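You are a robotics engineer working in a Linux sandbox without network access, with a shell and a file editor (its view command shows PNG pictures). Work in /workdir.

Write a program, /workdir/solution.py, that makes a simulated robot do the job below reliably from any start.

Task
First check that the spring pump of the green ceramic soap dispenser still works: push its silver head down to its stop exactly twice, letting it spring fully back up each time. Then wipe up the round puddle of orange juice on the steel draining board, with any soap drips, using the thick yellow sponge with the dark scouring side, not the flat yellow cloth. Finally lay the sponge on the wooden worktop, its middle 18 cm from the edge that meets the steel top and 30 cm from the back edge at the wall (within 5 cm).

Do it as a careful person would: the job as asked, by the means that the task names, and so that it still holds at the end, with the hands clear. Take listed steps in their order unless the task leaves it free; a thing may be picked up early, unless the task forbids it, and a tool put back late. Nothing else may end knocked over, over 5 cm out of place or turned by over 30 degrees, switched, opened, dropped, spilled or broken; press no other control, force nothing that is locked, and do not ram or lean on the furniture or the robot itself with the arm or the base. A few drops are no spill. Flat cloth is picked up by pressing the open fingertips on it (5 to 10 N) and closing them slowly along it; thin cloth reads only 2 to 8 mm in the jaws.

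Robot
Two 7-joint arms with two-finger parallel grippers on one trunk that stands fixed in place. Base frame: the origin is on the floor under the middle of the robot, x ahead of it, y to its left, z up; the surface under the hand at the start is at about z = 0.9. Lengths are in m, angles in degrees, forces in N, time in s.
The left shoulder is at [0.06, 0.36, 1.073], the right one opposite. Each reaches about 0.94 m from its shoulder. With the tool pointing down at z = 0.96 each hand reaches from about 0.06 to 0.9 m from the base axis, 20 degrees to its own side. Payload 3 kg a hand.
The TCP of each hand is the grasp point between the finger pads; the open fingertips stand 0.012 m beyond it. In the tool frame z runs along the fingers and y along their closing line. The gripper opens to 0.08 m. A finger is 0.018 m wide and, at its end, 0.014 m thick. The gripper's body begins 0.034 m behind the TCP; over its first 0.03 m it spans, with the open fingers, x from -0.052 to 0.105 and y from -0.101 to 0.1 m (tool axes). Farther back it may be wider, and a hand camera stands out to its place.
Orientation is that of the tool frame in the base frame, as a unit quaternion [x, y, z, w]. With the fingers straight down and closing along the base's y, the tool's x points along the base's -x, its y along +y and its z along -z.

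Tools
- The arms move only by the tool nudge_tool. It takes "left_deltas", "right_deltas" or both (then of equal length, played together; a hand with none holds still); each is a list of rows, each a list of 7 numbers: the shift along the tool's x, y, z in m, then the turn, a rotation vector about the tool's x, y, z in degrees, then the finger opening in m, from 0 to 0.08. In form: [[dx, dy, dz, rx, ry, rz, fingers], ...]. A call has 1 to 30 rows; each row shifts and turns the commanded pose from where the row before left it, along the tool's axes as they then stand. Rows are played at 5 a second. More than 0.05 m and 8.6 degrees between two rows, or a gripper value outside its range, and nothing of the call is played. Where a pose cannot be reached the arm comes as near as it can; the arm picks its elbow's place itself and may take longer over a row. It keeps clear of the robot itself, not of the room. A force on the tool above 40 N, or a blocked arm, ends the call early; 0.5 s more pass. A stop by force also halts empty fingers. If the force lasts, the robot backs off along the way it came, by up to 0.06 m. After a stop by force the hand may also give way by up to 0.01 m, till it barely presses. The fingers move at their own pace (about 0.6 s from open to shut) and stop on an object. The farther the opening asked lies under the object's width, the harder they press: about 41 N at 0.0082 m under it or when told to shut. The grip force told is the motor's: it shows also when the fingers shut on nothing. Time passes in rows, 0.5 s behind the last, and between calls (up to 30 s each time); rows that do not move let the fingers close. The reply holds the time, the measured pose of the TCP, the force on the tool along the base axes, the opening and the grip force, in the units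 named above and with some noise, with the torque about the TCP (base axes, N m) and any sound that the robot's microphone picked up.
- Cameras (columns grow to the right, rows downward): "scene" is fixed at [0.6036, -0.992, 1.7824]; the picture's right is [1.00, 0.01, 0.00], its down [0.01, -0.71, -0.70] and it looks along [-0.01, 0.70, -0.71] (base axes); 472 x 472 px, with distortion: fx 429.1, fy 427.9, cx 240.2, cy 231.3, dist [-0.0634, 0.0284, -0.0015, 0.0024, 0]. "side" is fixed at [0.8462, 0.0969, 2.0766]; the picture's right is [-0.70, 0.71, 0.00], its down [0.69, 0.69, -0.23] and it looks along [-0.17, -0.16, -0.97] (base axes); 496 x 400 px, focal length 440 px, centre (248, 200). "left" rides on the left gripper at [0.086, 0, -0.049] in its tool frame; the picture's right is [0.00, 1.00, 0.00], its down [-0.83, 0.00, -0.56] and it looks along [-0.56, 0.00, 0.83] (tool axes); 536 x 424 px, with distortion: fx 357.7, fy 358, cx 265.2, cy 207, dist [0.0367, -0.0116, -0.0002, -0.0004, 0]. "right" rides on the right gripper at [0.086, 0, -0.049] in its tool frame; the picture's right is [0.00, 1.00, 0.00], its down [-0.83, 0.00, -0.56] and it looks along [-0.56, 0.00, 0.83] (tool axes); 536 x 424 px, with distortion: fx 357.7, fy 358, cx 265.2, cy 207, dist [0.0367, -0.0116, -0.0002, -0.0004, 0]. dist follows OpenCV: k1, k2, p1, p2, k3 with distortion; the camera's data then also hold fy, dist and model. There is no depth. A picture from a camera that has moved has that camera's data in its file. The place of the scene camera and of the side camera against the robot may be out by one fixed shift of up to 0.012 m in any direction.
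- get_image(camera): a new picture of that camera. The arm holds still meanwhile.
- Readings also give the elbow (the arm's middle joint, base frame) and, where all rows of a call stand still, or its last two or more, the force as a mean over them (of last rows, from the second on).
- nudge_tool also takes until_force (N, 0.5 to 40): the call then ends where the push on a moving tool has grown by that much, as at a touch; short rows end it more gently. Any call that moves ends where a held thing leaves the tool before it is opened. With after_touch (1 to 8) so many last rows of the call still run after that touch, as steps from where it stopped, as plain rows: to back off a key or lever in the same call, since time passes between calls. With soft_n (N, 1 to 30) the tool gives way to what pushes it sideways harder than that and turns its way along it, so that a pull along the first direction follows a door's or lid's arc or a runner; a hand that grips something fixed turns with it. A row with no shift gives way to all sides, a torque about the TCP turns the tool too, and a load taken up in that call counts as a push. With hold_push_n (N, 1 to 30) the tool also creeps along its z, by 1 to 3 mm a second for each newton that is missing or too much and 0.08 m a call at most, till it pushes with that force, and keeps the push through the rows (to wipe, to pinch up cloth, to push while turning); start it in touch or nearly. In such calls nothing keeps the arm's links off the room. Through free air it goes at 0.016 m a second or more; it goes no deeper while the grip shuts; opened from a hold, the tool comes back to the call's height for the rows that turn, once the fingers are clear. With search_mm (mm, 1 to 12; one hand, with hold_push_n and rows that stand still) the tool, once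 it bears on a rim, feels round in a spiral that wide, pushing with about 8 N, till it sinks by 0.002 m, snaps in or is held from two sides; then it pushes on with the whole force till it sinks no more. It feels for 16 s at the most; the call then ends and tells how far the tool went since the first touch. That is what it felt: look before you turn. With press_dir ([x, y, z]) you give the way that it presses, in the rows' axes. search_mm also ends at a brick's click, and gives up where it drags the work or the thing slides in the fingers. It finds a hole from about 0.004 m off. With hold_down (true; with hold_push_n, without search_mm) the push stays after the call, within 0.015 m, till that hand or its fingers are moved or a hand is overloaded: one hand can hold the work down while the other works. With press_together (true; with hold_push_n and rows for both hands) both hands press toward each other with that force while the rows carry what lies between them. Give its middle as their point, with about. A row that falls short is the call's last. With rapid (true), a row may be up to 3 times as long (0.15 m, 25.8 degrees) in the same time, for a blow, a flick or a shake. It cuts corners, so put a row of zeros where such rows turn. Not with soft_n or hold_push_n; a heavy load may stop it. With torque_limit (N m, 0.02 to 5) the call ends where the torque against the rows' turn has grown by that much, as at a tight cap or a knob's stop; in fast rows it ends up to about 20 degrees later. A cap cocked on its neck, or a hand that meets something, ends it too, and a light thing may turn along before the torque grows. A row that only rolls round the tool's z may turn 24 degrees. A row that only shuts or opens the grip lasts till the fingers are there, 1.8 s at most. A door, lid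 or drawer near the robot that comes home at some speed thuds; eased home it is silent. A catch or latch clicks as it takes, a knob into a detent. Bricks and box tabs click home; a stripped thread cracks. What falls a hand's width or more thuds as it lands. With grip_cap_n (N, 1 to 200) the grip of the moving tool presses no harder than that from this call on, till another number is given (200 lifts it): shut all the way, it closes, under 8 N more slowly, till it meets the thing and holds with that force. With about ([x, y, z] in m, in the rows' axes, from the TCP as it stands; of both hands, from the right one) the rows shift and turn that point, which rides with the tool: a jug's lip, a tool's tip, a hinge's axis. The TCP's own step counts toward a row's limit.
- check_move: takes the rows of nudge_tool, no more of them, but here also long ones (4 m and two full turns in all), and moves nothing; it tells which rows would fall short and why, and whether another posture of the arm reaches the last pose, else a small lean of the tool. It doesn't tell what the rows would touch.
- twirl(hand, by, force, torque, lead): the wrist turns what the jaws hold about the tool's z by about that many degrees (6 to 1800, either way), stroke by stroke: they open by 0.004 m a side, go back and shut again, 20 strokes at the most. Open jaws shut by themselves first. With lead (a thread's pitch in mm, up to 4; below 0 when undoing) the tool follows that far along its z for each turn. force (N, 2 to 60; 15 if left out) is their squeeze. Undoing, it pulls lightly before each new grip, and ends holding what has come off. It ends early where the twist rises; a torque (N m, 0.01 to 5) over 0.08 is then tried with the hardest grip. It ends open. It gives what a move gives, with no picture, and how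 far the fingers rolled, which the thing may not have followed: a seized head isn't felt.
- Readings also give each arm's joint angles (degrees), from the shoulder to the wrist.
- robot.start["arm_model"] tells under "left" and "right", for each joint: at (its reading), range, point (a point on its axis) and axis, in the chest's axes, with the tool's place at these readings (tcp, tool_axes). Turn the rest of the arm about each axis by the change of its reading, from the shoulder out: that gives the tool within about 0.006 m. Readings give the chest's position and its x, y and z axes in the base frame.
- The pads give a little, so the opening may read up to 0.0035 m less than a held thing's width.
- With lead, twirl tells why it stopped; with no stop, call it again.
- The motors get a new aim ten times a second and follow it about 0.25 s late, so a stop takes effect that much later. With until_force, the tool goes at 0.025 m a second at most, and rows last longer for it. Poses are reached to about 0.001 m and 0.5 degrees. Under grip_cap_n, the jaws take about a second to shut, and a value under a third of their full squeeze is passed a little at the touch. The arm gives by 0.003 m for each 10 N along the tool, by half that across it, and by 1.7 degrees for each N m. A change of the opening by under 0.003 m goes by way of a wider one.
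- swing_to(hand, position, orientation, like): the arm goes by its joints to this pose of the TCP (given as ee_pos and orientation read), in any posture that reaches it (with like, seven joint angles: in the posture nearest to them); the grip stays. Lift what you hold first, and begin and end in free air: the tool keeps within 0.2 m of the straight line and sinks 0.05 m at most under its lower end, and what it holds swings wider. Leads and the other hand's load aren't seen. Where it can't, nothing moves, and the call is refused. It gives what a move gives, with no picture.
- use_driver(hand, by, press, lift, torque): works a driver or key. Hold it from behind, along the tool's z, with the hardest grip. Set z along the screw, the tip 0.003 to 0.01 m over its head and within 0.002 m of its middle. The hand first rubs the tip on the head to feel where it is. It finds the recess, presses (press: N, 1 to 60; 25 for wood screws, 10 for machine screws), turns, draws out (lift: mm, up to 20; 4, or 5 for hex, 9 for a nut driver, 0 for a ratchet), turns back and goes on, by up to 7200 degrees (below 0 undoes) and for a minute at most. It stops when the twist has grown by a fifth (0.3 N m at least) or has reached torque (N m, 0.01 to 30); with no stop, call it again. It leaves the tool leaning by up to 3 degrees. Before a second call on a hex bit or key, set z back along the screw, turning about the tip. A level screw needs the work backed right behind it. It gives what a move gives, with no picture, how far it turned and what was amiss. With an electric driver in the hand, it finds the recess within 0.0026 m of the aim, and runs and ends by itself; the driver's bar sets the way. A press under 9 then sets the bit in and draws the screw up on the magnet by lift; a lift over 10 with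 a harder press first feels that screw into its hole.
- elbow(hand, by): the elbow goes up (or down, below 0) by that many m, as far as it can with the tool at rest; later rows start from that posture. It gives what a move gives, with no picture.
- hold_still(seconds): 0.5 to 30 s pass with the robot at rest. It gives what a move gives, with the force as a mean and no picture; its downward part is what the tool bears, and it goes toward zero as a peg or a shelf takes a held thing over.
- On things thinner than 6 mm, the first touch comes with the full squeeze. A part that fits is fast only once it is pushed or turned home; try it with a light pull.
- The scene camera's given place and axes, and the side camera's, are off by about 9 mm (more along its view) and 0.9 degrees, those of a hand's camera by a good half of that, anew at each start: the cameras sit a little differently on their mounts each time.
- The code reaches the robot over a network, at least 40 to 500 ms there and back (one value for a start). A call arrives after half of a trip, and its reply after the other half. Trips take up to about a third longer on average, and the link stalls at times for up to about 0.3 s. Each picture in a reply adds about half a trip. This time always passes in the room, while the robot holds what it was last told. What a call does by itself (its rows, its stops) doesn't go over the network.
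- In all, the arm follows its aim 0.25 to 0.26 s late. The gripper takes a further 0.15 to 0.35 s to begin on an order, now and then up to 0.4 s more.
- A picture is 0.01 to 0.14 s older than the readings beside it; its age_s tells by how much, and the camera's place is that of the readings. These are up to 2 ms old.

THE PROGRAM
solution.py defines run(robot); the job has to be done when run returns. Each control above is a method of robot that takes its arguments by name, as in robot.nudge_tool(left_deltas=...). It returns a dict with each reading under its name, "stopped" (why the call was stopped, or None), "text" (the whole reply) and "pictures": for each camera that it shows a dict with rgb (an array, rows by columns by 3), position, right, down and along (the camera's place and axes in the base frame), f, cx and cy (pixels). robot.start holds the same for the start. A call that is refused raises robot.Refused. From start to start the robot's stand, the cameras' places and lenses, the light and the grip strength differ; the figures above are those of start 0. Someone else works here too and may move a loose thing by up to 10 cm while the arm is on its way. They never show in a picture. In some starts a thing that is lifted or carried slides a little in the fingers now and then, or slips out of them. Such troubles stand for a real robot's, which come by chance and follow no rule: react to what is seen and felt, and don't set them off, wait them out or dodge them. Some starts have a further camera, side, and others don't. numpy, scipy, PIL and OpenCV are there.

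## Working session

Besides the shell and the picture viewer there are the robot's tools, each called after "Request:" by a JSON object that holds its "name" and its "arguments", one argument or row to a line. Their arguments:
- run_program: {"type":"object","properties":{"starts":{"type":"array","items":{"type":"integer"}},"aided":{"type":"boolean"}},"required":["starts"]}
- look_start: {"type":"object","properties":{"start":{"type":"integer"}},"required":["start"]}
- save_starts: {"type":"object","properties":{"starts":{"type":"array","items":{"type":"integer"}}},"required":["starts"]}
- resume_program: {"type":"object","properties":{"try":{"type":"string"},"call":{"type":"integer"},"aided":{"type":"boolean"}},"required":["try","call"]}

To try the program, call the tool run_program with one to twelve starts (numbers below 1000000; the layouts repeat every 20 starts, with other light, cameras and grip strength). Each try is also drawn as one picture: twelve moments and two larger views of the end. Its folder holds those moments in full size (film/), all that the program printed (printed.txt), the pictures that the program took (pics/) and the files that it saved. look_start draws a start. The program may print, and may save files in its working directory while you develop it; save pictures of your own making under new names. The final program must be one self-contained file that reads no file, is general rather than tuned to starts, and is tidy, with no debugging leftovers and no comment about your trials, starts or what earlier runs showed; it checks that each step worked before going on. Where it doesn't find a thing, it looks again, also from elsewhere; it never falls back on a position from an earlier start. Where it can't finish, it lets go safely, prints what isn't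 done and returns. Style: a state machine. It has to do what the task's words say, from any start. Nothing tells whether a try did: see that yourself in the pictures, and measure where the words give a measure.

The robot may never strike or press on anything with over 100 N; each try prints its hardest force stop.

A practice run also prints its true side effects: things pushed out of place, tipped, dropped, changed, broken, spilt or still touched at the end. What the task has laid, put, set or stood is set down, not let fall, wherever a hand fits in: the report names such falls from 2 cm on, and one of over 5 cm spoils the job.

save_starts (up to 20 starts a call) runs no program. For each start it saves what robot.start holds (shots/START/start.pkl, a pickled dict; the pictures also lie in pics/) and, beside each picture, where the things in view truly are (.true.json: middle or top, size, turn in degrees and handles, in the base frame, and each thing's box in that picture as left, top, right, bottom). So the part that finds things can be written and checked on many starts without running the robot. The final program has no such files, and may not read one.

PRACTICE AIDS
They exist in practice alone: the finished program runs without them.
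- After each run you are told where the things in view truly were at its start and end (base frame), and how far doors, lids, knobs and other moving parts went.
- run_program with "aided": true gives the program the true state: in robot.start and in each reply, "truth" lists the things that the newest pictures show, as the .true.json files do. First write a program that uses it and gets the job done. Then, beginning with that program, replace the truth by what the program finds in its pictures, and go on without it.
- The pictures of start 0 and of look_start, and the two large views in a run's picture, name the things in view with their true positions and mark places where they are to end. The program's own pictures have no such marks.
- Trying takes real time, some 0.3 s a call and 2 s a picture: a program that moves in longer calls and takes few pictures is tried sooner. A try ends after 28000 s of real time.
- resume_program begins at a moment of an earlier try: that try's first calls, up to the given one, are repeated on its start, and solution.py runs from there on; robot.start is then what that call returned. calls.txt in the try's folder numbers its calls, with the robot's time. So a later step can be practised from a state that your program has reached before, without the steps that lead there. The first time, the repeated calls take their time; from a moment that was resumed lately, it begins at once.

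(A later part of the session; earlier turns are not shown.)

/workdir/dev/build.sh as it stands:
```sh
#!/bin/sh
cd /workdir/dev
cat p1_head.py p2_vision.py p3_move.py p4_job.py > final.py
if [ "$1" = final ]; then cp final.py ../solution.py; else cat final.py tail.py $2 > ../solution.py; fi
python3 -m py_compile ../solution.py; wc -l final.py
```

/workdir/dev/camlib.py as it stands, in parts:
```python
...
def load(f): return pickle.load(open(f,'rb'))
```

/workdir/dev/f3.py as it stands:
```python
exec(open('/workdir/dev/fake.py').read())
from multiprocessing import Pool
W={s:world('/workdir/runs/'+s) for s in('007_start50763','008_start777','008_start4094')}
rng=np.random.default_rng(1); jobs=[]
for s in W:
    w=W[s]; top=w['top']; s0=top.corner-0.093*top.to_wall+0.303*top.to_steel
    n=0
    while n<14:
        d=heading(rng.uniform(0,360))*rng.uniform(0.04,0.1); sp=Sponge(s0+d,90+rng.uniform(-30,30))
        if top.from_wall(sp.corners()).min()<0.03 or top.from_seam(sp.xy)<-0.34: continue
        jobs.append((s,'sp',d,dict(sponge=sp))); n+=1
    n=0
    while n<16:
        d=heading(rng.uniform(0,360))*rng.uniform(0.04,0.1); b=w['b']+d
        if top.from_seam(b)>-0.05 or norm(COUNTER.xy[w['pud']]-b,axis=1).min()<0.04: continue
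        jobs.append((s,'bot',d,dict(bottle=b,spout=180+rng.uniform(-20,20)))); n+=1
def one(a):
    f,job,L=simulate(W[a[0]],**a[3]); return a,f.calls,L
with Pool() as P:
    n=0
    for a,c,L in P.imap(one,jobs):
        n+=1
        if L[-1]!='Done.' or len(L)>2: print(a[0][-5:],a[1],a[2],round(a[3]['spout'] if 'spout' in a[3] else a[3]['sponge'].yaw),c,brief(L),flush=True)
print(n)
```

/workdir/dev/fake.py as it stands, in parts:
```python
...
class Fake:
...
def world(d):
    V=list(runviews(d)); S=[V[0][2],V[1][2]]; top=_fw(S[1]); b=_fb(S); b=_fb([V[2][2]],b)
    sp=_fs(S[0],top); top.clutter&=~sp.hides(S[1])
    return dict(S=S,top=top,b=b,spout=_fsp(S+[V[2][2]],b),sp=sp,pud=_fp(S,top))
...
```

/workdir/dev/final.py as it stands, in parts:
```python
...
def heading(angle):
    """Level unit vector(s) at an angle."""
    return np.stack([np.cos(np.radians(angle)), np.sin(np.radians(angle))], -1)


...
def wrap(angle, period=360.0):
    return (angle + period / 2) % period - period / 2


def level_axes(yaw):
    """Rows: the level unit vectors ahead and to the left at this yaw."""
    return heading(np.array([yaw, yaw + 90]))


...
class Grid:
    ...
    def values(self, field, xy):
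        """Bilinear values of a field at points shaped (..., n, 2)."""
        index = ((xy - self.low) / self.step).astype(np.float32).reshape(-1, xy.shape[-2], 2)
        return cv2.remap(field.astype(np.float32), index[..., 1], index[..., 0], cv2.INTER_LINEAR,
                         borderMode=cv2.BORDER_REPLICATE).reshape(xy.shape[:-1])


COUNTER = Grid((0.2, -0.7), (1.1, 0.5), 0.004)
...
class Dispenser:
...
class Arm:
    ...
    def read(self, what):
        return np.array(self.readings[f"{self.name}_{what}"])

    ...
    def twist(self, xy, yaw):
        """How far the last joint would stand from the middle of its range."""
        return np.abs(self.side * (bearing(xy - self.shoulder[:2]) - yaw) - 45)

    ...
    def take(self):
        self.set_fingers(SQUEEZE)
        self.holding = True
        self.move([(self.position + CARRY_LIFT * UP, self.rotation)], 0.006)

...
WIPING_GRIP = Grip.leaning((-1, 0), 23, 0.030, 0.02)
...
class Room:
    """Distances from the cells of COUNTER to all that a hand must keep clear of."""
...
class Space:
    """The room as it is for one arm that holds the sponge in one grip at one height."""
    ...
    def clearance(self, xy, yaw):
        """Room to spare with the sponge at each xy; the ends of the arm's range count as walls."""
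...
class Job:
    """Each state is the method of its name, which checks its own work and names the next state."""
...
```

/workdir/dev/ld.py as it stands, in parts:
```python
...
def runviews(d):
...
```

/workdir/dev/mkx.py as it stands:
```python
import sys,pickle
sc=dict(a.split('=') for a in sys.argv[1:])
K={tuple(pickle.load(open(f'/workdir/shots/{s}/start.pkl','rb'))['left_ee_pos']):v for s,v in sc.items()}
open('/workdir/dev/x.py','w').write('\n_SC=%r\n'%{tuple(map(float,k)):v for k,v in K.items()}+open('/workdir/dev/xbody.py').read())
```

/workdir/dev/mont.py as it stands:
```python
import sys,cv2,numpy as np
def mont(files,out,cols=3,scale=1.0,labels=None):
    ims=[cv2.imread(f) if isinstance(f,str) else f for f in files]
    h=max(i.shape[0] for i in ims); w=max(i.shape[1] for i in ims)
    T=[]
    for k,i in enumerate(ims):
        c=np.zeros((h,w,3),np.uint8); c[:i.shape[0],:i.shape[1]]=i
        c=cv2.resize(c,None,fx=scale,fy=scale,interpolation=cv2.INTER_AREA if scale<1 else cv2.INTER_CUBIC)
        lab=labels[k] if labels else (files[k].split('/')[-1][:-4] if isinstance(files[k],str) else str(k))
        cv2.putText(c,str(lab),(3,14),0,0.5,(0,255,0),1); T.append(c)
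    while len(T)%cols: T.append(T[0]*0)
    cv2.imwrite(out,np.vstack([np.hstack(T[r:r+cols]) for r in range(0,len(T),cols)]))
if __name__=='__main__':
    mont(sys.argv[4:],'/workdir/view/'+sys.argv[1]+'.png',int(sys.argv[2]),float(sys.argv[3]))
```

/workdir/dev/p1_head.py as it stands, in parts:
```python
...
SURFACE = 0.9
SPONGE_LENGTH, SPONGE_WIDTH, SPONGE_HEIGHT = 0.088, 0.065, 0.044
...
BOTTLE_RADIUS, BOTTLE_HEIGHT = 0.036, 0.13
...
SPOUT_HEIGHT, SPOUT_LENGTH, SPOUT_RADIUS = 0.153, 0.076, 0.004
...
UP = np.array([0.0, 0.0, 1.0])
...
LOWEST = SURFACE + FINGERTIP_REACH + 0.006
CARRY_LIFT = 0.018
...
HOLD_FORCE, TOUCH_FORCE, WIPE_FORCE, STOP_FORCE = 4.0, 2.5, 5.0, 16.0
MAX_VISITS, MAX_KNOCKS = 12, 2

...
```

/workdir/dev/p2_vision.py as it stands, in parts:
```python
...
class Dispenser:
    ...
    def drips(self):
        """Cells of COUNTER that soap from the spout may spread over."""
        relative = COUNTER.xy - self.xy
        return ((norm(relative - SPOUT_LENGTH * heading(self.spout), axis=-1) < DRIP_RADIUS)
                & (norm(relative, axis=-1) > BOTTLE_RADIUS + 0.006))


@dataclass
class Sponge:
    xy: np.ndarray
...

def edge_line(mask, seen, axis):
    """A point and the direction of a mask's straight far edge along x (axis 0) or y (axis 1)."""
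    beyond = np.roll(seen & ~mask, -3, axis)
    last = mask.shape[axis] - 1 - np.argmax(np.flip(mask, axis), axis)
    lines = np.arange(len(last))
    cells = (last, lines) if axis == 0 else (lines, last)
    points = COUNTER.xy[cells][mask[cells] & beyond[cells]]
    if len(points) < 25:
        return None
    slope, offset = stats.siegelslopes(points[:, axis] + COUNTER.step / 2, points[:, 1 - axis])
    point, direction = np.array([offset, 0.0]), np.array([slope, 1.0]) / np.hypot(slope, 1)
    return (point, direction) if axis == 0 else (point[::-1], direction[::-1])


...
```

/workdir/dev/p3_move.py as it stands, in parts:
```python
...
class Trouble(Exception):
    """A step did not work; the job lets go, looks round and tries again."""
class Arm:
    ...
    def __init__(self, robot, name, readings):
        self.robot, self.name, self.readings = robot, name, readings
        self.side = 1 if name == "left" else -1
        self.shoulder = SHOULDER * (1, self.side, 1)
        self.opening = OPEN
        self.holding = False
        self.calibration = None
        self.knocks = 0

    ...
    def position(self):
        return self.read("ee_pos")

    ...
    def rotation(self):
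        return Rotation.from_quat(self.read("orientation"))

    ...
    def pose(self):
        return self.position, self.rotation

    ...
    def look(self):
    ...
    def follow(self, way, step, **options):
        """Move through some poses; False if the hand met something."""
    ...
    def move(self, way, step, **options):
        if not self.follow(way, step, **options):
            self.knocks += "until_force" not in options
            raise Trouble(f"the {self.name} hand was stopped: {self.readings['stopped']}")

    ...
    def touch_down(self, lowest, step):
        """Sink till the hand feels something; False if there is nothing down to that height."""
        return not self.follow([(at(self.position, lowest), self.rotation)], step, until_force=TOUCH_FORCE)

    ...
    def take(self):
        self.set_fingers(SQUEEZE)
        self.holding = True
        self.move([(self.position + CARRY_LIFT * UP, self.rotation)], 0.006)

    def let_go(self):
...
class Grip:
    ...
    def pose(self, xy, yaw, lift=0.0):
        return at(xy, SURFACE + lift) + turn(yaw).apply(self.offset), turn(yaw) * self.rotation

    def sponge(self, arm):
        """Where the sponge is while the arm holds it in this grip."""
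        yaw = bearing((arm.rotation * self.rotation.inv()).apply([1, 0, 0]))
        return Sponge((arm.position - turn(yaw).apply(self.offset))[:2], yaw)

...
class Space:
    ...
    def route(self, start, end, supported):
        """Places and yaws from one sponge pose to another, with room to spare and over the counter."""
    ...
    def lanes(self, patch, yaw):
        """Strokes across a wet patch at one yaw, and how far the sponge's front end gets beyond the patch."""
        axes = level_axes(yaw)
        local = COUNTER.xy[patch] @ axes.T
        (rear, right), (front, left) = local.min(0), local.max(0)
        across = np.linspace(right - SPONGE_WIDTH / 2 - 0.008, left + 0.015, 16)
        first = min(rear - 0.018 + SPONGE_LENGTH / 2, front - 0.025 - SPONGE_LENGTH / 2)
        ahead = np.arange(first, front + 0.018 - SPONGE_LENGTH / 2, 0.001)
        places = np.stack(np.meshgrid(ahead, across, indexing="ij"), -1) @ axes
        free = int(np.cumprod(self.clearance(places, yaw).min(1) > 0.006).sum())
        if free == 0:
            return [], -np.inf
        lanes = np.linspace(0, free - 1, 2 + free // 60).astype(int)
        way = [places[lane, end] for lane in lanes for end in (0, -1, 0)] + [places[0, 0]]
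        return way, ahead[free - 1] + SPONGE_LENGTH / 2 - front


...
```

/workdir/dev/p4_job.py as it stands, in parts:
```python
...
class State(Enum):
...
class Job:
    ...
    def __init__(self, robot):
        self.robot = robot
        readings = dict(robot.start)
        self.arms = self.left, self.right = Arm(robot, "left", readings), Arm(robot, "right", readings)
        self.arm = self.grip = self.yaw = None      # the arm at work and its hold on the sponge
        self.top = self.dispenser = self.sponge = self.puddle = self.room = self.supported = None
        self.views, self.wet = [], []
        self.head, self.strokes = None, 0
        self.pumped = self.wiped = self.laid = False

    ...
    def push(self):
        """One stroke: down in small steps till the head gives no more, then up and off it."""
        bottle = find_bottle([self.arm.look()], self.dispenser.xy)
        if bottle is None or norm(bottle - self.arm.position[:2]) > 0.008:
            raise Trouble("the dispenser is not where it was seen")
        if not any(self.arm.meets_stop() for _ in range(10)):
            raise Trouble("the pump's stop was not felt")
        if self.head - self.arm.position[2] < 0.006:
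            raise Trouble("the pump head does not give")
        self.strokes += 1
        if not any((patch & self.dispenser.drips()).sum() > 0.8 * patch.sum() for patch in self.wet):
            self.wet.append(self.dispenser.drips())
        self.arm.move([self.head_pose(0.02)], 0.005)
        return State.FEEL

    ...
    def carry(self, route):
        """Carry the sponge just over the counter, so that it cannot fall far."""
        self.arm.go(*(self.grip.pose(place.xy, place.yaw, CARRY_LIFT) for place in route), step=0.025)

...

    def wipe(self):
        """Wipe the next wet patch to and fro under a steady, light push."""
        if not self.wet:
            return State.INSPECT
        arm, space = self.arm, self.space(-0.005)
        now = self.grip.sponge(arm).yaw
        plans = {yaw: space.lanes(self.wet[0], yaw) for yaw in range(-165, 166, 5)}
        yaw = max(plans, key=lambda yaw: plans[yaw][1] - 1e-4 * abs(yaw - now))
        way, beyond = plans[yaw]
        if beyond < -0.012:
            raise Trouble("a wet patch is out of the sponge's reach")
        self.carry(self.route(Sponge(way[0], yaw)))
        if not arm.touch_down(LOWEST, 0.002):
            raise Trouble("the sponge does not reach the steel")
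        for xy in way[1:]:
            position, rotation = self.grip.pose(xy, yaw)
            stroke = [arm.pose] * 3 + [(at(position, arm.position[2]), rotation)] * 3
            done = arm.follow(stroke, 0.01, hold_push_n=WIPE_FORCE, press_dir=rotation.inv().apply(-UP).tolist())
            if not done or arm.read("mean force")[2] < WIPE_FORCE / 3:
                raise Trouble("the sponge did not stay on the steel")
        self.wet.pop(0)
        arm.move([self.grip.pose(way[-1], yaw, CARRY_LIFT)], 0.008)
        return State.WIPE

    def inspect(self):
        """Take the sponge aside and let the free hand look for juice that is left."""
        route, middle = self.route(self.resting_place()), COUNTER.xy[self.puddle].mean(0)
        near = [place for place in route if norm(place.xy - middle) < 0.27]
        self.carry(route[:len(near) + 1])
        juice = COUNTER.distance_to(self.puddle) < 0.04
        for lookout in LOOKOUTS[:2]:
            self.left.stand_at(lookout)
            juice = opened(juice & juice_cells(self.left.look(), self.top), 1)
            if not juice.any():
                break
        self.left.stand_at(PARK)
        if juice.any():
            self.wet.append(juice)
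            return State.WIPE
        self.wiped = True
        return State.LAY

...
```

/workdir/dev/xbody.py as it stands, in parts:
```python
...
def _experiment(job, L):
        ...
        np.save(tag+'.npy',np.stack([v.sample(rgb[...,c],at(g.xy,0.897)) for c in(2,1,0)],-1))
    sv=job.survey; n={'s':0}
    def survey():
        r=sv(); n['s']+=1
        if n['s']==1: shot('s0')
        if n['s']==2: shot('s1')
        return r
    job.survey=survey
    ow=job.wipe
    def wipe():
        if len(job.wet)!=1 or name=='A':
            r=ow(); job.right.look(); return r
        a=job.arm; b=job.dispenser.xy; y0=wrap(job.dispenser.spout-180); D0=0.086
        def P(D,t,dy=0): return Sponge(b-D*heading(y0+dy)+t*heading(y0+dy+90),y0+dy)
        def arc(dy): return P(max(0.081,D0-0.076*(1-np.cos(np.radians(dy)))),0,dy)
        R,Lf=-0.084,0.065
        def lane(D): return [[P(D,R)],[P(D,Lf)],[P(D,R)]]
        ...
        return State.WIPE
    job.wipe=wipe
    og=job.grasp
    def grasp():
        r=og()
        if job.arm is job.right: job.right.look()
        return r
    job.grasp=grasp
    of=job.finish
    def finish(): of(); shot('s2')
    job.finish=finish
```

```bash
cd /workdir/dev; for d in /workdir/runs/013*; do echo $d; cat $d/printed.txt; grep -n -E "^[A-Z]|look" $d/log.txt | tr '\n' ' ' | sed 's/[0-9]*://g'; echo; done; cat slide.py; cat xbody_fault.py
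```

```text
/workdir/runs/013_start107
scenario A
The sponge lies 0.166 m from the steel and 0.303 m from the wall.
Done.
SURVEY   look left 1   look right 2   look right 3   look right 4   look right 5 AIM   look right 6 FEEL PUSH   look right 7 FEEL PUSH   look right 8 FEEL APPROACH   look left 9 GRASP   look left 10 HAND_OVER SURVEY   look left 11   look right 12   look right 13   look right 14   look right 15 APPROACH   look right 16 GRASP   look right 17   look right 18 WIPE   look right 19 WIPE   look right 20 WIPE   look right 21 INSPECT   look left 22 LAY VERIFY   look right 23 RECOVER   look right 24   look right 25   look right 26 
/workdir/runs/013_start108
scenario B
The sponge lies 0.171 m from the steel and 0.299 m from the wall.
Done.
SURVEY   look left 1   look right 2   look right 3   look right 4   look right 5 AIM   look left 6 FEEL PUSH   look left 7 FEEL PUSH   look left 8 FEEL APPROACH   look left 9 GRASP   look left 10 HAND_OVER SURVEY   look left 11   look right 12   look right 13   look right 14   look right 15 APPROACH   look right 16 GRASP   look right 17   look right 18 WIPE   look right 19   look right 20 WIPE   look right 21 INSPECT   look left 22 LAY VERIFY   look right 23 RECOVER   look right 24   look right 25   look right 26 
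/workdir/runs/013_start109
scenario D
The sponge lies 0.168 m from the steel and 0.300 m from the wall.
Done.
SURVEY   look left 1   look right 2   look right 3   look right 4   look right 5 AIM   look left 6 FEEL PUSH   look left 7 FEEL PUSH   look left 8 FEEL APPROACH   look left 9 GRASP   look left 10 HAND_OVER SURVEY   look left 11   look right 12   look right 13   look right 14   look right 15 APPROACH   look right 16 GRASP   look right 17   look right 18 WIPE   look right 19   look right 20 WIPE   look right 21 INSPECT   look left 22 LAY VERIFY   look right 23 RECOVER   look right 24   look right 25   look right 26 
/workdir/runs/013_start110
scenario E
The sponge lies 0.160 m from the steel and 0.301 m from the wall.
Done.
SURVEY   look left 1   look right 2   look right 3   look right 4   look right 5 AIM   look right 6 FEEL PUSH   look right 7 FEEL PUSH   look right 8 FEEL APPROACH   look left 9 GRASP   look left 10 HAND_OVER SURVEY   look left 11   look right 12   look right 13   look right 14   look right 15 APPROACH   look right 16 GRASP   look right 17   look right 18 WIPE   look right 19   look right 20 WIPE   look right 21 INSPECT   look left 22 LAY VERIFY   look right 23 RECOVER   look right 24   look right 25   look right 26 
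/workdir/runs/013_start111
scenario F
The sponge lies 0.163 m from the steel and 0.302 m from the wall.
Done.
SURVEY   look left 1   look right 2   look right 3   look right 4   look right 5 AIM   look left 6 FEEL PUSH   look left 7 FEEL PUSH   look left 8 FEEL APPROACH   look left 9 GRASP   look left 10 HAND_OVER SURVEY   look left 11   look right 12   look right 13   look right 14   look right 15 APPROACH   look right 16 GRASP   look right 17   look right 18 WIPE   look right 19   look right 20 WIPE   look right 21 INSPECT   look left 22 LAY VERIFY   look right 23 RECOVER   look right 24   look right 25   look right 26 
import re,sys,glob,numpy as np
for d in sorted(sum([glob.glob(a) for a in sys.argv[1:]],[])):
    tcp=None;out=[];hold=False;sp=None;bots=set()
    for l in open(d+'/log.txt'):
        m=re.match(r'\s+t([\d.]+) (\w) \d+ (\[\'.*?\'\])?\s*\[(.*?)\] F \[.*?\] g ([\d.]+) ([\d.]+)',l)
        if m:
            tcp=np.array(eval(m[4]));g=float(m[5]);h=0.02<g<0.06 and float(m[6])>4
            if h and not hold: out.append([m[2]])
            hold=h
        m=re.match(r'\s+truth scouring sponge \((\[.*?\])',l)
        if m and hold and tcp is not None:
            r=np.array(eval(m[1]))-tcp; out[-1].append((round(1000*np.hypot(*r[:2])),round(1000*r[2])))
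        m=re.match(r'\s+truth soap dispenser \((\[.*?\])',l)
        if m: bots.add(m[1])
    print(d.split('/')[-1],len(bots),' '.join('%s d%d..%d z%d..%d'%(o[0],*[f(np.array(o[1:])[:,i]) for i in(0,1) for f in(min,max)]) for o in out if len(o)>1))
def _experiment(job, L):
    p0=np.array(L.start['left_ee_pos']); name=_SC[min(_SC,key=lambda k:norm(p0-k))]; print('scenario',name)
    kind,*par=name.split(':'); fired=[]
    raw=L.nudge_tool
    cur={'state':None,'rows':0}
    for st in State:
        if st is State.DONE: continue
        def mk(n):
            f=getattr(job,n)
            def g():
                if cur['state']!=n: cur['rows']=0
                cur['state']=n; before(n); return f()
            return g
        setattr(job,st.name.lower(),mk(st.name.lower()))
    def before(n):
        if fired: return
        if kind=='movesponge' and n=='approach':
            fired.append(1); stale=job.sponge; L.w('## moving sponge')
            job.approach(); job.grasp(); s=job.grip.sponge(job.arm); d=np.array(list(map(float,par)))
            job.carry([Sponge(s.xy+d[:2],s.yaw+d[2])]); job.arm.let_go(); job.arm.stand_at(LOOKOUTS[0]); job.sponge=stale; job.supported=None; L.w('## done')
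        if kind=='movebottle' and n=='aim':
            fired.append(1); L.w('## moving bottle'); a=job.right; job.use(a); d=np.array(list(map(float,par))); b=job.dispenser.xy
            a.go((at(b,1.115),DOWN)); b=find_bottle([a.look()],b); a.go((at(b,1.05),DOWN),step=0.01); a.set_fingers(0.015)
            a.move([(a.position+0.006*UP,DOWN)],0.002); a.move([(a.position+at(d[:2],0),turn(d[2])*DOWN)],0.005); a.touch_down(1.04,0.001); a.set_fingers(OPEN); a.rise(); a.stand_at(LOOKOUTS[0]); L.w('## done')
        if kind in('slide','tilt') and n=='wipe':
            fired.append(1); L.w('## sliding'); a=job.arm; P,R=a.position,a.rotation; a.look(); y=job.grip.sponge(a).yaw
            a.touch_down(LOWEST,0.002); a.holding=False; a.set_fingers(OPEN)
            if kind=='slide': a.move([(a.position+at(heading(y)*float(par[0]),float(par[1])),R)],0.004)
            else: a.move([(a.position,lean(heading(y),float(par[0]))*R)],0.004)
            a.take(); a.move([(P,R)],0.004); a.look(); L.w('## done')
    def nudge(**k):
        a=job.arm
        if kind=='slip' and not fired and cur['state']==par[0] and a.holding:
            key=a.name+'_deltas'; left=int(par[1])-cur['rows']; cur['rows']+=len(k[key])
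            if left<=len(k[key]):
                fired.append(1); L.w('## slipping'); k[key]=k[key][:max(left,1)]; r=raw(**k)
                raw(**{key:[[0]*6+[OPEN]]*5}); R=Rotation.from_quat(r[a.name+'_orientation'])
                up=(SURFACE+0.07-r[a.name+'_ee_pos'][2])/4
                raw(**{key:[[0,0,-up,0,0,0,OPEN]]*4}); r=dict(raw(**{key:[[0]*6+[SQUEEZE]]*5})); r['stopped']='left the tool'; L.w('## done'); return r
        return raw(**k)
    L.nudge_tool=nudge
```

```bash
cd /workdir/dev; cat > arc1.py <<'EOF'
exec(open('/workdir/dev/fake.py').read())
W={s:world('/workdir/runs/'+s) for s in('007_start50763','008_start777','008_start4094')}
for s,w in W.items():
    f=Fake(w['sp'],w['b']); job=Job(f); d=Dispenser(w['b'],w['spout']); room=Room(w['top'],d); sp=Space(room,job.right,WIPING_GRIP,-0.005)
    print(s,d)
    for dy in range(-60,61,10):
        yaw=wrap(d.spout-180+dy); out=[]
        for D in (0.078,0.081,0.083,0.086,0.09):
            xy=d.xy-D*heading(yaw)
            gaps=[COUNTER.values(field, xy[..., None, :] + points @ level_axes(yaw)).min(-1) for field, points in sp.layers]
            out.append('%5.1f/%5.1f/%5.1f'%(gaps[0]*1e3,gaps[1]*1e3,sp.clearance(xy,yaw)*1e3))
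        print(dy,round(yaw),' | '.join(out),'tw',round(float(job.right.twist(xy,yaw))))
EOF
python3 arc1.py
python3 - <<'EOF'
import sys; sys.path.insert(0,'/workdir/dev')
from mont import mont
import cv2
ims=[];lab=[]
for s in (107,109,111):
    for k in (18,19,20):
        ims.append(cv2.imread(f'/workdir/runs/013_start{s}/v{k}.png')); lab.append(f'{s} v{k}')
mont(ims,'/workdir/view/m.png',3,0.8,lab)
EOF
```

```text
007_start50763 Dispenser(xy=array([0.596, 0.02 ]), spout=np.float64(180.0))
-60 -60  -1.7/ 36.6/ -1.7 |   1.3/ 39.6/  1.3 |   3.3/ 41.6/  3.3 |   6.2/ 44.6/  6.2 |  10.2/ 48.7/ 10.2 tw 148
-50 -50  -1.7/ 26.2/ -1.7 |   1.3/ 29.1/  1.3 |   3.3/ 31.1/  3.3 |   6.3/ 34.1/  6.3 |  10.2/ 38.0/ 10.2 tw 138
-40 -40  -1.7/ 16.9/ -1.7 |   1.3/ 19.9/  1.3 |   3.3/ 21.8/  3.3 |   6.3/ 24.8/  6.3 |  10.3/ 28.8/ 10.3 tw 128
-30 -30  -1.7/  9.5/ -1.7 |   1.3/ 12.2/  1.3 |   3.3/ 14.2/  3.3 |   6.3/ 17.2/  6.3 |  10.2/ 21.2/ 10.2 tw 118
-20 -20  -1.7/  4.4/ -1.7 |   1.3/  6.9/  1.3 |   3.2/  8.8/  3.2 |   6.3/ 11.8/  6.3 |  10.3/ 15.7/ 10.3 tw 107
-10 -10  -1.7/  2.3/ -1.7 |   1.3/  4.4/  1.3 |   3.2/  6.2/  3.2 |   6.3/  8.8/  6.3 |  10.2/ 12.6/ 10.2 tw 96
0 0  -1.7/  2.4/ -1.7 |   1.3/  4.1/  1.3 |   3.3/  5.6/  3.3 |   6.2/  8.1/  6.2 |  10.2/ 11.7/ 10.2 tw 85
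10 10  -1.7/  1.8/ -1.7 |   1.4/  4.2/  1.4 |   3.3/  5.9/  3.3 |   6.3/  8.6/  6.3 |  10.2/ 12.4/ 10.2 tw 74
20 20  -1.8/  4.0/ -1.8 |   1.3/  6.7/  1.3 |   3.3/  8.7/  3.3 |   6.3/ 11.6/  6.3 |  10.3/ 15.5/ 10.3 tw 63
30 30  -1.7/  9.2/ -1.7 |   1.3/ 12.2/  1.3 |   3.3/ 14.1/  3.3 |   6.2/ 17.0/  6.2 |  10.2/ 21.1/ 10.2 tw 51
40 40  -1.7/ 16.9/ -1.7 |   1.3/ 19.7/  1.3 |   3.3/ 21.8/  3.3 |   6.3/ 24.7/  6.3 |  10.2/ 28.7/ 10.2 tw 40
50 50  -1.7/ 26.3/ -1.7 |   1.3/ 29.2/  1.3 |   3.3/ 31.2/  3.3 |   6.3/ 34.2/  6.3 |  10.3/ 38.1/ 10.3 tw 28
60 60  -1.7/ 36.6/ -1.7 |   1.3/ 39.6/  1.3 |   3.3/ 41.6/  3.3 |   6.3/ 44.6/  6.3 |  10.2/ 48.7/ 10.2 tw 17
008_start777 Dispenser(xy=array([0.545, 0.019]), spout=np.float64(182.0))
-60 -58  -1.7/ 36.6/ -1.7 |   1.2/ 39.6/  1.2 |   3.3/ 41.6/  3.3 |   6.2/ 44.6/  6.2 |  10.2/ 48.6/ 10.2 tw 149
-50 -48  -1.7/ 26.1/ -1.7 |   1.2/ 29.1/  1.2 |   3.3/ 31.1/  3.3 |   6.2/ 34.0/  6.2 |  10.2/ 38.0/ 10.2 tw 139
-40 -38  -1.7/ 17.0/ -1.7 |   1.3/ 20.0/  1.3 |   3.2/ 21.9/  3.2 |   6.2/ 24.8/  6.2 |  10.3/ 28.7/ 10.3 tw 129
-30 -28  -1.7/  9.4/ -1.7 |   1.3/ 12.2/  1.3 |   3.2/ 14.2/  3.2 |   6.2/ 17.2/  6.2 |  10.2/ 21.1/ 10.2 tw 119
-20 -18  -1.7/  4.4/ -1.7 |   1.4/  7.0/  1.4 |   3.3/  8.8/  3.3 |   6.3/ 11.8/  6.3 |  10.2/ 15.6/ 10.2 tw 109
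-10 -8  -1.7/  2.3/ -1.7 |   1.3/  4.5/  1.3 |   3.3/  6.1/  3.3 |   6.3/  8.8/  6.3 |  10.3/ 12.6/ 10.3 tw 98
0 2  -1.7/  2.4/ -1.7 |   1.3/  4.1/  1.3 |   3.3/  5.6/  3.3 |   6.3/  8.1/  6.3 |  10.2/ 11.7/ 10.2 tw 87
10 12  -1.7/  1.8/ -1.7 |   1.3/  4.1/  1.3 |   3.2/  5.9/  3.2 |   6.3/  8.6/  6.3 |  10.2/ 12.4/ 10.2 tw 75
20 22  -1.7/  4.1/ -1.7 |   1.3/  6.8/  1.3 |   3.2/  8.8/  3.2 |   6.3/ 11.7/  6.3 |  10.2/ 15.5/ 10.2 tw 64
30 32  -1.7/  9.1/ -1.7 |   1.2/ 12.2/  1.2 |   3.3/ 14.1/  3.3 |   6.2/ 17.0/  6.2 |  10.2/ 21.1/ 10.2 tw 52
40 42  -1.7/ 16.8/ -1.7 |   1.3/ 19.7/  1.3 |   3.3/ 21.7/  3.3 |   6.3/ 24.7/  6.3 |  10.2/ 28.7/ 10.2 tw 40
50 52  -1.7/ 26.3/ -1.7 |   1.3/ 29.2/  1.3 |   3.2/ 31.1/  3.2 |   6.2/ 34.1/  6.2 |  10.3/ 38.1/ 10.3 tw 29
60 62  -1.7/ 36.7/ -1.7 |   1.3/ 39.6/  1.3 |   3.3/ 41.6/  3.3 |   6.2/ 44.6/  6.2 |  10.2/ 48.7/ 10.2 tw 17
008_start4094 Dispenser(xy=array([ 0.546, -0.031]), spout=np.float64(184.0))
-60 -56  -1.7/ 36.6/ -1.7 |   1.3/ 39.6/  1.3 |   3.3/ 41.6/  3.3 |   6.3/ 44.6/  6.3 |  10.3/ 48.7/ 10.3 tw 144
-50 -46  -1.7/ 26.1/ -1.7 |   1.3/ 29.1/  1.3 |   3.3/ 31.1/  3.3 |   6.2/ 34.0/  6.2 |  10.3/ 38.0/ 10.3 tw 134
-40 -36  -1.7/ 17.0/ -1.7 |   1.3/ 19.9/  1.3 |   3.3/ 21.9/  3.3 |   6.3/ 24.8/  6.3 |  10.2/ 28.8/ 10.2 tw 124
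-30 -26  -1.8/  9.5/ -1.8 |   1.3/ 12.3/  1.3 |   3.3/ 14.2/  3.3 |   6.3/ 17.2/  6.3 |  10.3/ 21.1/ 10.3 tw 113
-20 -16  -1.7/  4.4/ -1.7 |   1.3/  7.0/  1.3 |   3.2/  8.9/  3.2 |   6.2/ 11.7/  6.2 |  10.2/ 15.7/ 10.2 tw 103
-10 -6  -1.7/  2.3/ -1.7 |   1.3/  4.4/  1.3 |   3.3/  6.1/  3.3 |   6.3/  8.7/  6.3 |  10.2/ 12.6/ 10.2 tw 91
0 4  -1.6/  2.2/ -1.6 |   1.3/  4.0/  1.3 |   3.3/  5.5/  3.3 |   6.3/  8.0/  6.3 |  10.3/ 11.6/ 10.3 tw 80
10 14  -1.7/  2.0/ -1.7 |   1.3/  4.2/  1.3 |   3.2/  5.8/  3.2 |   6.2/  8.6/  6.2 |  10.2/ 12.3/ 10.2 tw 69
20 24  -1.6/  3.9/ -1.6 |   1.4/  6.8/  1.4 |   3.3/  8.7/  3.3 |   6.2/ 11.6/  6.2 |  10.2/ 15.5/ 10.2 tw 57
30 34  -1.7/  9.2/ -1.7 |   1.3/ 12.2/  1.3 |   3.3/ 14.1/  3.3 |   6.3/ 17.1/  6.3 |  10.3/ 21.0/ 10.3 tw 45
40 44  -1.7/ 16.8/ -1.7 |   1.3/ 19.8/  1.3 |   3.3/ 21.7/  3.3 |   6.2/ 24.7/  6.2 |  10.3/ 28.6/ 10.3 tw 33
50 54  -1.7/ 26.3/ -1.7 |   1.3/ 29.2/  1.3 |   3.3/ 31.1/  3.3 |   6.3/ 34.2/  6.3 |  10.2/ 38.0/ 10.2 tw 22
60 64  -1.8/ 36.6/ -1.8 |   1.3/ 39.7/  1.3 |   3.3/ 41.7/  3.3 |   6.3/ 44.6/  6.3 |  10.3/ 48.6/ 10.3 tw 10
```

View /workdir/view/m.png

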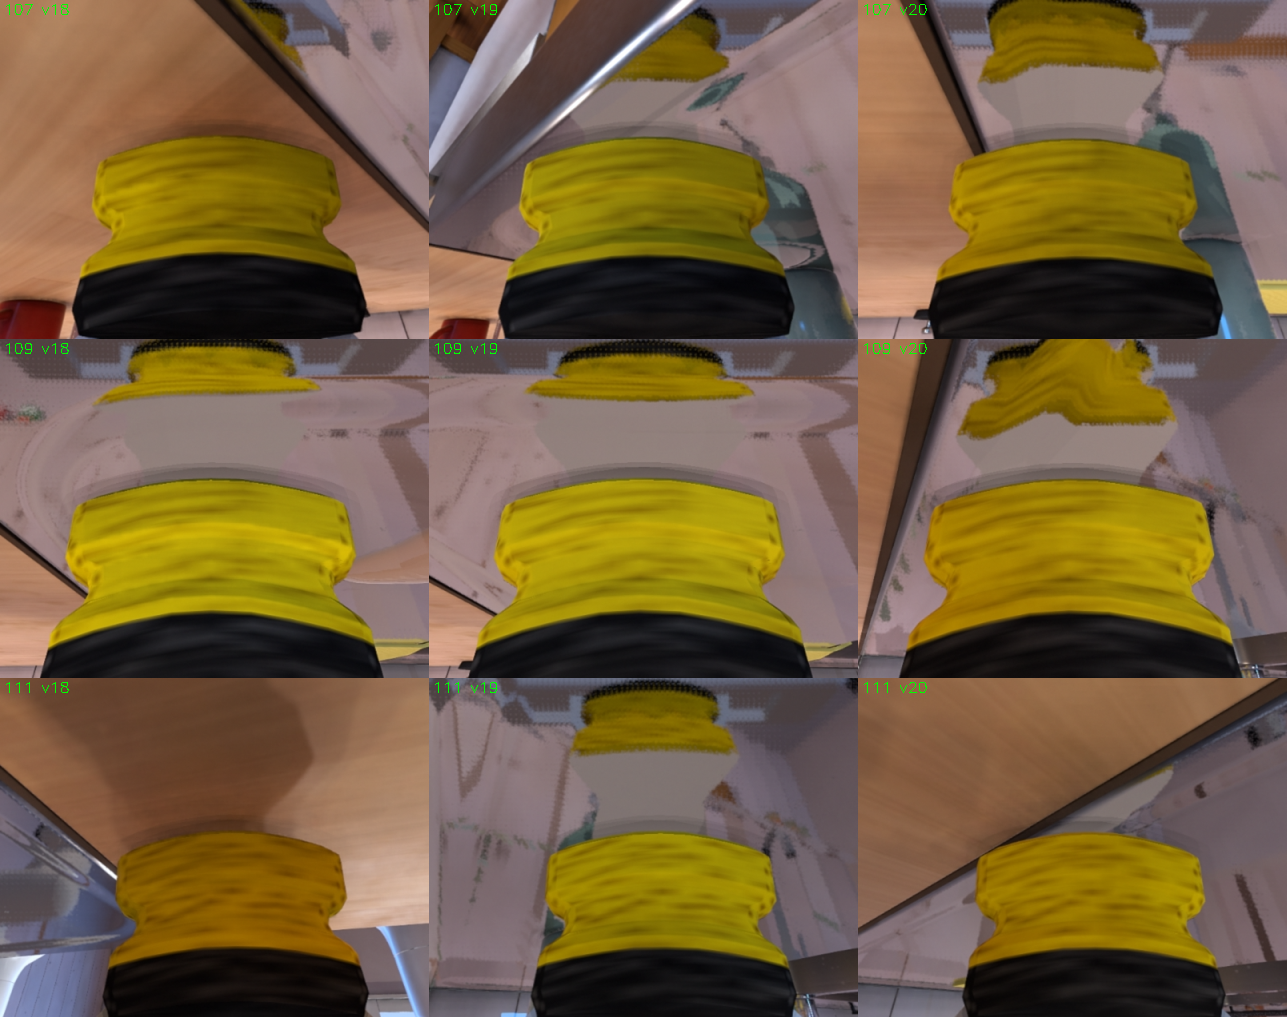

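```bash
cd /workdir/dev; cp p2_vision.py p2_b.py; cp p3_move.py p3_b.py; cp p4_job.py p4_b.py
python3 - <<'EOF'
import re
def sub(f,a,b):
    s=open(f).read(); assert s.count(a)==1,(f,a,s.count(a)); open(f,'w').write(s.replace(a,b))
sub('p1_head.py','MAX_VISITS, MAX_KNOCKS = 12, 2','MAX_VISITS, MAX_KNOCKS, MAX_REGRIPS = 12, 2, 2')
sub('p2_vision.py','''                & (norm(relative, axis=-1) > BOTTLE_RADIUS + 0.006))
''','''                & (norm(relative, axis=-1) > BOTTLE_RADIUS + 0.006))

    def drips_on(self, patch):
        return (patch & self.drips()).sum() > 0.8 * patch.sum()
''')
sub('p2_vision.py','''def edge_line(mask''','''def scourer_row(view):
    """Where a hand's camera sees the sponge in that hand turn from yellow to dark, in focal lengths."""
    row, column = int(view.picture["cy"]), int(view.picture["cx"])
    brightness = view.value[row:, column - 30:column + 30].mean(1)
    return np.argmin(ndimage.gaussian_filter1d(np.log(brightness + 0.1), 3, order=1)) / view.picture["f"]


def edge_line(mask''')
sub('p3_move.py','''        self.calibration = None
''','''        self.calibration = self.seat = None
''')
sub('p3_move.py','''        self.holding = True
        self.move([(self.position + CARRY_LIFT * UP, self.rotation)], 0.006)
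''','''        self.holding, self.seat = True, scourer_row(self.look())
        self.move([(self.position + CARRY_LIFT * UP, self.rotation)], 0.006)

    def load_has_slid(self):
        return abs(scourer_row(self.look()) - self.seat) > 0.06
''')
sub('p3_move.py','''        """Strokes across a wet patch at one yaw, and how far the sponge's front end gets beyond the patch."""''',
'''        """Sweeps across a wet patch at one yaw, and how far the sponge's front end gets beyond the patch."""''')
sub('p3_move.py','''        return way, ahead[free - 1] + SPONGE_LENGTH / 2 - front
''','''        return [[Sponge(xy, yaw)] for xy in way], ahead[free - 1] + SPONGE_LENGTH / 2 - front

    def arcs(self, dispenser):
        """Sweeps that swing the sponge's front end along the bottle's foot under the spout, if there is room."""
        swings = np.arange(40, -41, -5)
        gaps = np.maximum(0.001, 0.006 - SPOUT_LENGTH * (1 - heading(swings)[:, 0]))
        inner, outer = (
            [Sponge(dispenser.xy - (BOTTLE_RADIUS + gap + SPONGE_LENGTH / 2) * heading(yaw), yaw)
             for gap, yaw in zip(gaps + back, wrap(dispenser.spout + 180 + swings))] for back in (0.0, 0.024))
        if min(self.clearance(place.xy, place.yaw) for place in inner + outer) < 0:
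            return []
        sweeps = [sweep for ring in (inner, outer, inner) for sweep in (ring[:1], ring[1:], ring[-2::-1])]
        return [outer[:1], *sweeps, outer[:1]]
''')
sub('p4_job.py','''        self.head, self.strokes = None, 0
''','''        self.head, self.strokes, self.regrips = None, 0, 0
''')
sub('p4_job.py','''        if not any((patch & self.dispenser.drips()).sum() > 0.8 * patch.sum() for patch in self.wet):''','''        if not any(map(self.dispenser.drips_on, self.wet)):''')
s=open('p4_job.py').read()
a=s.index('    def wipe(self):'); b=s.index('    def inspect(self):')
s=s[:a]+'''    def plan_sweeps(self, patch):
        """Lists of sponge poses that cover a patch; the first holds the place to touch down."""
        space, now = self.space(-0.005), self.grip.sponge(self.arm).yaw
        sweeps = space.arcs(self.dispenser) if self.dispenser.drips_on(patch) else []
        if not sweeps:
            plans = {yaw: space.lanes(patch, yaw) for yaw in range(-165, 166, 5)}
            sweeps, beyond = plans[max(plans, key=lambda yaw: plans[yaw][1] - 1e-4 * abs(yaw - now))]
            if beyond < -0.012:
                raise Trouble("a wet patch is out of the sponge's reach")
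        return sweeps

    def wipe(self):
        """Wipe the next wet patch to and fro under a steady, light push; again if the sponge has slid."""
        if not self.wet:
            return State.INSPECT
        arm, sweeps = self.arm, self.plan_sweeps(self.wet[0])
        self.carry(self.route(sweeps[0][0]))
        if not arm.touch_down(LOWEST, 0.002):
            raise Trouble("the sponge does not reach the steel")
        for sweep in sweeps[1:]:
            lift = arm.position[2] - SURFACE - self.grip.offset[2]
            way = [self.grip.pose(place.xy, place.yaw, lift) for place in sweep]
            done = arm.follow([arm.pose] * 3 + way + way[-1:] * 2, 0.01, hold_push_n=WIPE_FORCE,
                              press_dir=arm.rotation.inv().apply(-UP).tolist())
            if not done or arm.read("mean force")[2] < WIPE_FORCE / 3:
                raise Trouble("the sponge did not stay on the steel")
        end = sweeps[-1][-1]
        arm.move([self.grip.pose(end.xy, end.yaw, CARRY_LIFT)], 0.008)
        if self.regrips < MAX_REGRIPS and arm.load_has_slid():
            self.regrips += 1
            return State.HAND_OVER
        self.wet.pop(0)
        return State.WIPE

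'''+s[b:]
open('p4_job.py','w').write(s)
EOF
sh build.sh dev
cat > sr.py <<'EOF'
exec(open('/workdir/dev/ld.py').read())
for d in sorted(sum([glob.glob(a) for a in sys.argv[1:]],[])):
    out=[]
    for f,(n,h,v,T) in zip(sorted(glob.glob(d+'/v*.pkl')),runviews(d)):
        r=pickle.load(open(f,'rb'))['read']
        if 0.02<r[h+'_finger_gap']<0.06: out.append('%s%s:%.3f'%(h[0],n,scourer_row(v)))
    print(d.split('/')[-1],open(d+'/printed.txt').readline().strip(),*out)
EOF
python3 sr.py '/workdir/runs/013*' '/workdir/runs/012_start10[56]'
```

```text
1045 final.py
012_start105 scenario slide:0.012:0.004 rv12:0.486 rv13:0.249
012_start106 scenario tilt:15 rv12:0.308 rv13:0.159
013_start107 scenario A rv18:0.308 rv19:0.316 rv20:0.324 rv21:0.321
013_start108 scenario B rv18:0.386 rv19:0.391 rv20:0.400 rv21:0.397
013_start109 scenario D rv18:0.377 rv19:0.377 rv20:0.380 rv21:0.377
013_start110 scenario E rv18:0.486 rv19:0.486 rv20:0.495 rv21:0.489
013_start111 scenario F rv18:0.366 rv19:0.369 rv20:0.372 rv21:0.366
```

```bash
cd /workdir/dev; cp xbody.py xbody_pat.py
python3 - <<'EOF'
pat=open('xbody_pat.py').read(); fault=open('xbody_fault.py').read()
a=pat.index('    ow=job.wipe'); b=pat.index('    of=job.finish')
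shots=(pat[:a]+pat[b:]).replace("    job.finish=finish","    job.finish=finish\n    _fault(job,L)")
fault=fault.replace('def _experiment','def _fault').replace("; print('scenario',name)","").replace("a.take(); a.move([(P,R)],0.004)","seat=a.seat; a.take(); a.seat=seat; a.move([(P,R)],0.004)")
fault=fault.replace("if kind in('slide','tilt') and n=='wipe':","if kind in('slide','tilt') and n=='wipe' and len(job.wet)==int(par[-1]):")
open('xbody.py','w').write(shots+'\n'+fault)
EOF
python3 - <<'EOF'
import pickle,json,glob
for s in range(112,130):
    f=glob.glob(f'/workdir/shots/{s}/pics/*scene*.true.json')+glob.glob(f'/workdir/shots/{s}/*scene*.true.json')
    T=json.load(open(f[0])); T=T['things'] if isinstance(T,dict) else T
    print(s,[t['centre'] for t in T if t['name']=='soap dispenser'],end='; ')
EOF
(timeout 560 python3 f3.py 2>&1 | tail -30)
```

```text
112 [[0.545, -0.03, 0.96]]; 113 [[0.545, 0.02, 0.96]]; 114 [[0.545, -0.03, 0.96]]; 115 [[0.545, 0.02, 0.96]]; 116 [[0.545, -0.03, 0.96]]; 117 [[0.545, 0.02, 0.96]]; 118 [[0.545, -0.03, 0.96]]; 119 [[0.545, 0.02, 0.96]]; 120 [[0.595, 0.02, 0.96]]; 121 [[0.545, -0.03, 0.96]]; 122 [[0.545, 0.02, 0.96]]; 123 [[0.595, 0.02, 0.96]]; 124 [[0.545, -0.03, 0.96]]; 125 [[0.545, 0.02, 0.96]]; 126 [[0.595, 0.02, 0.96]]; 127 [[0.545, -0.03, 0.96]]; 128 [[0.545, 0.02, 0.96]]; 129 [[0.595, 0.02, 0.96]]; 90
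```

```bash
cd /workdir/dev; cat f3.py; python3 mkx.py 112=A 113=A 120=A 114=slide:0.012:0.004:1 123=tilt:15:1 115=slide:-0.012:0.002:2; sh build.sh dev x.py
```

```text
exec(open('/workdir/dev/fake.py').read())
from multiprocessing import Pool
W={s:world('/workdir/runs/'+s) for s in('007_start50763','008_start777','008_start4094')}
rng=np.random.default_rng(1); jobs=[]
for s in W:
    w=W[s]; top=w['top']; s0=top.corner-0.093*top.to_wall+0.303*top.to_steel
    n=0
    while n<14:
        d=heading(rng.uniform(0,360))*rng.uniform(0.04,0.1); sp=Sponge(s0+d,90+rng.uniform(-30,30))
        if top.from_wall(sp.corners()).min()<0.03 or top.from_seam(sp.xy)<-0.34: continue
        jobs.append((s,'sp',d,dict(sponge=sp))); n+=1
    n=0
    while n<16:
        d=heading(rng.uniform(0,360))*rng.uniform(0.04,0.1); b=w['b']+d
        if top.from_seam(b)>-0.05 or norm(COUNTER.xy[w['pud']]-b,axis=1).min()<0.04: continue
        jobs.append((s,'bot',d,dict(bottle=b,spout=180+rng.uniform(-20,20)))); n+=1
def one(a):
    f,job,L=simulate(W[a[0]],**a[3]); return a,f.calls,L
with Pool() as P:
    n=0
    for a,c,L in P.imap(one,jobs):
        n+=1
        if L[-1]!='Done.' or len(L)>2: print(a[0][-5:],a[1],a[2],round(a[3]['spout'] if 'spout' in a[3] else a[3]['sponge'].yaw),c,brief(L),flush=True)
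print(n)
1045 final.py
```

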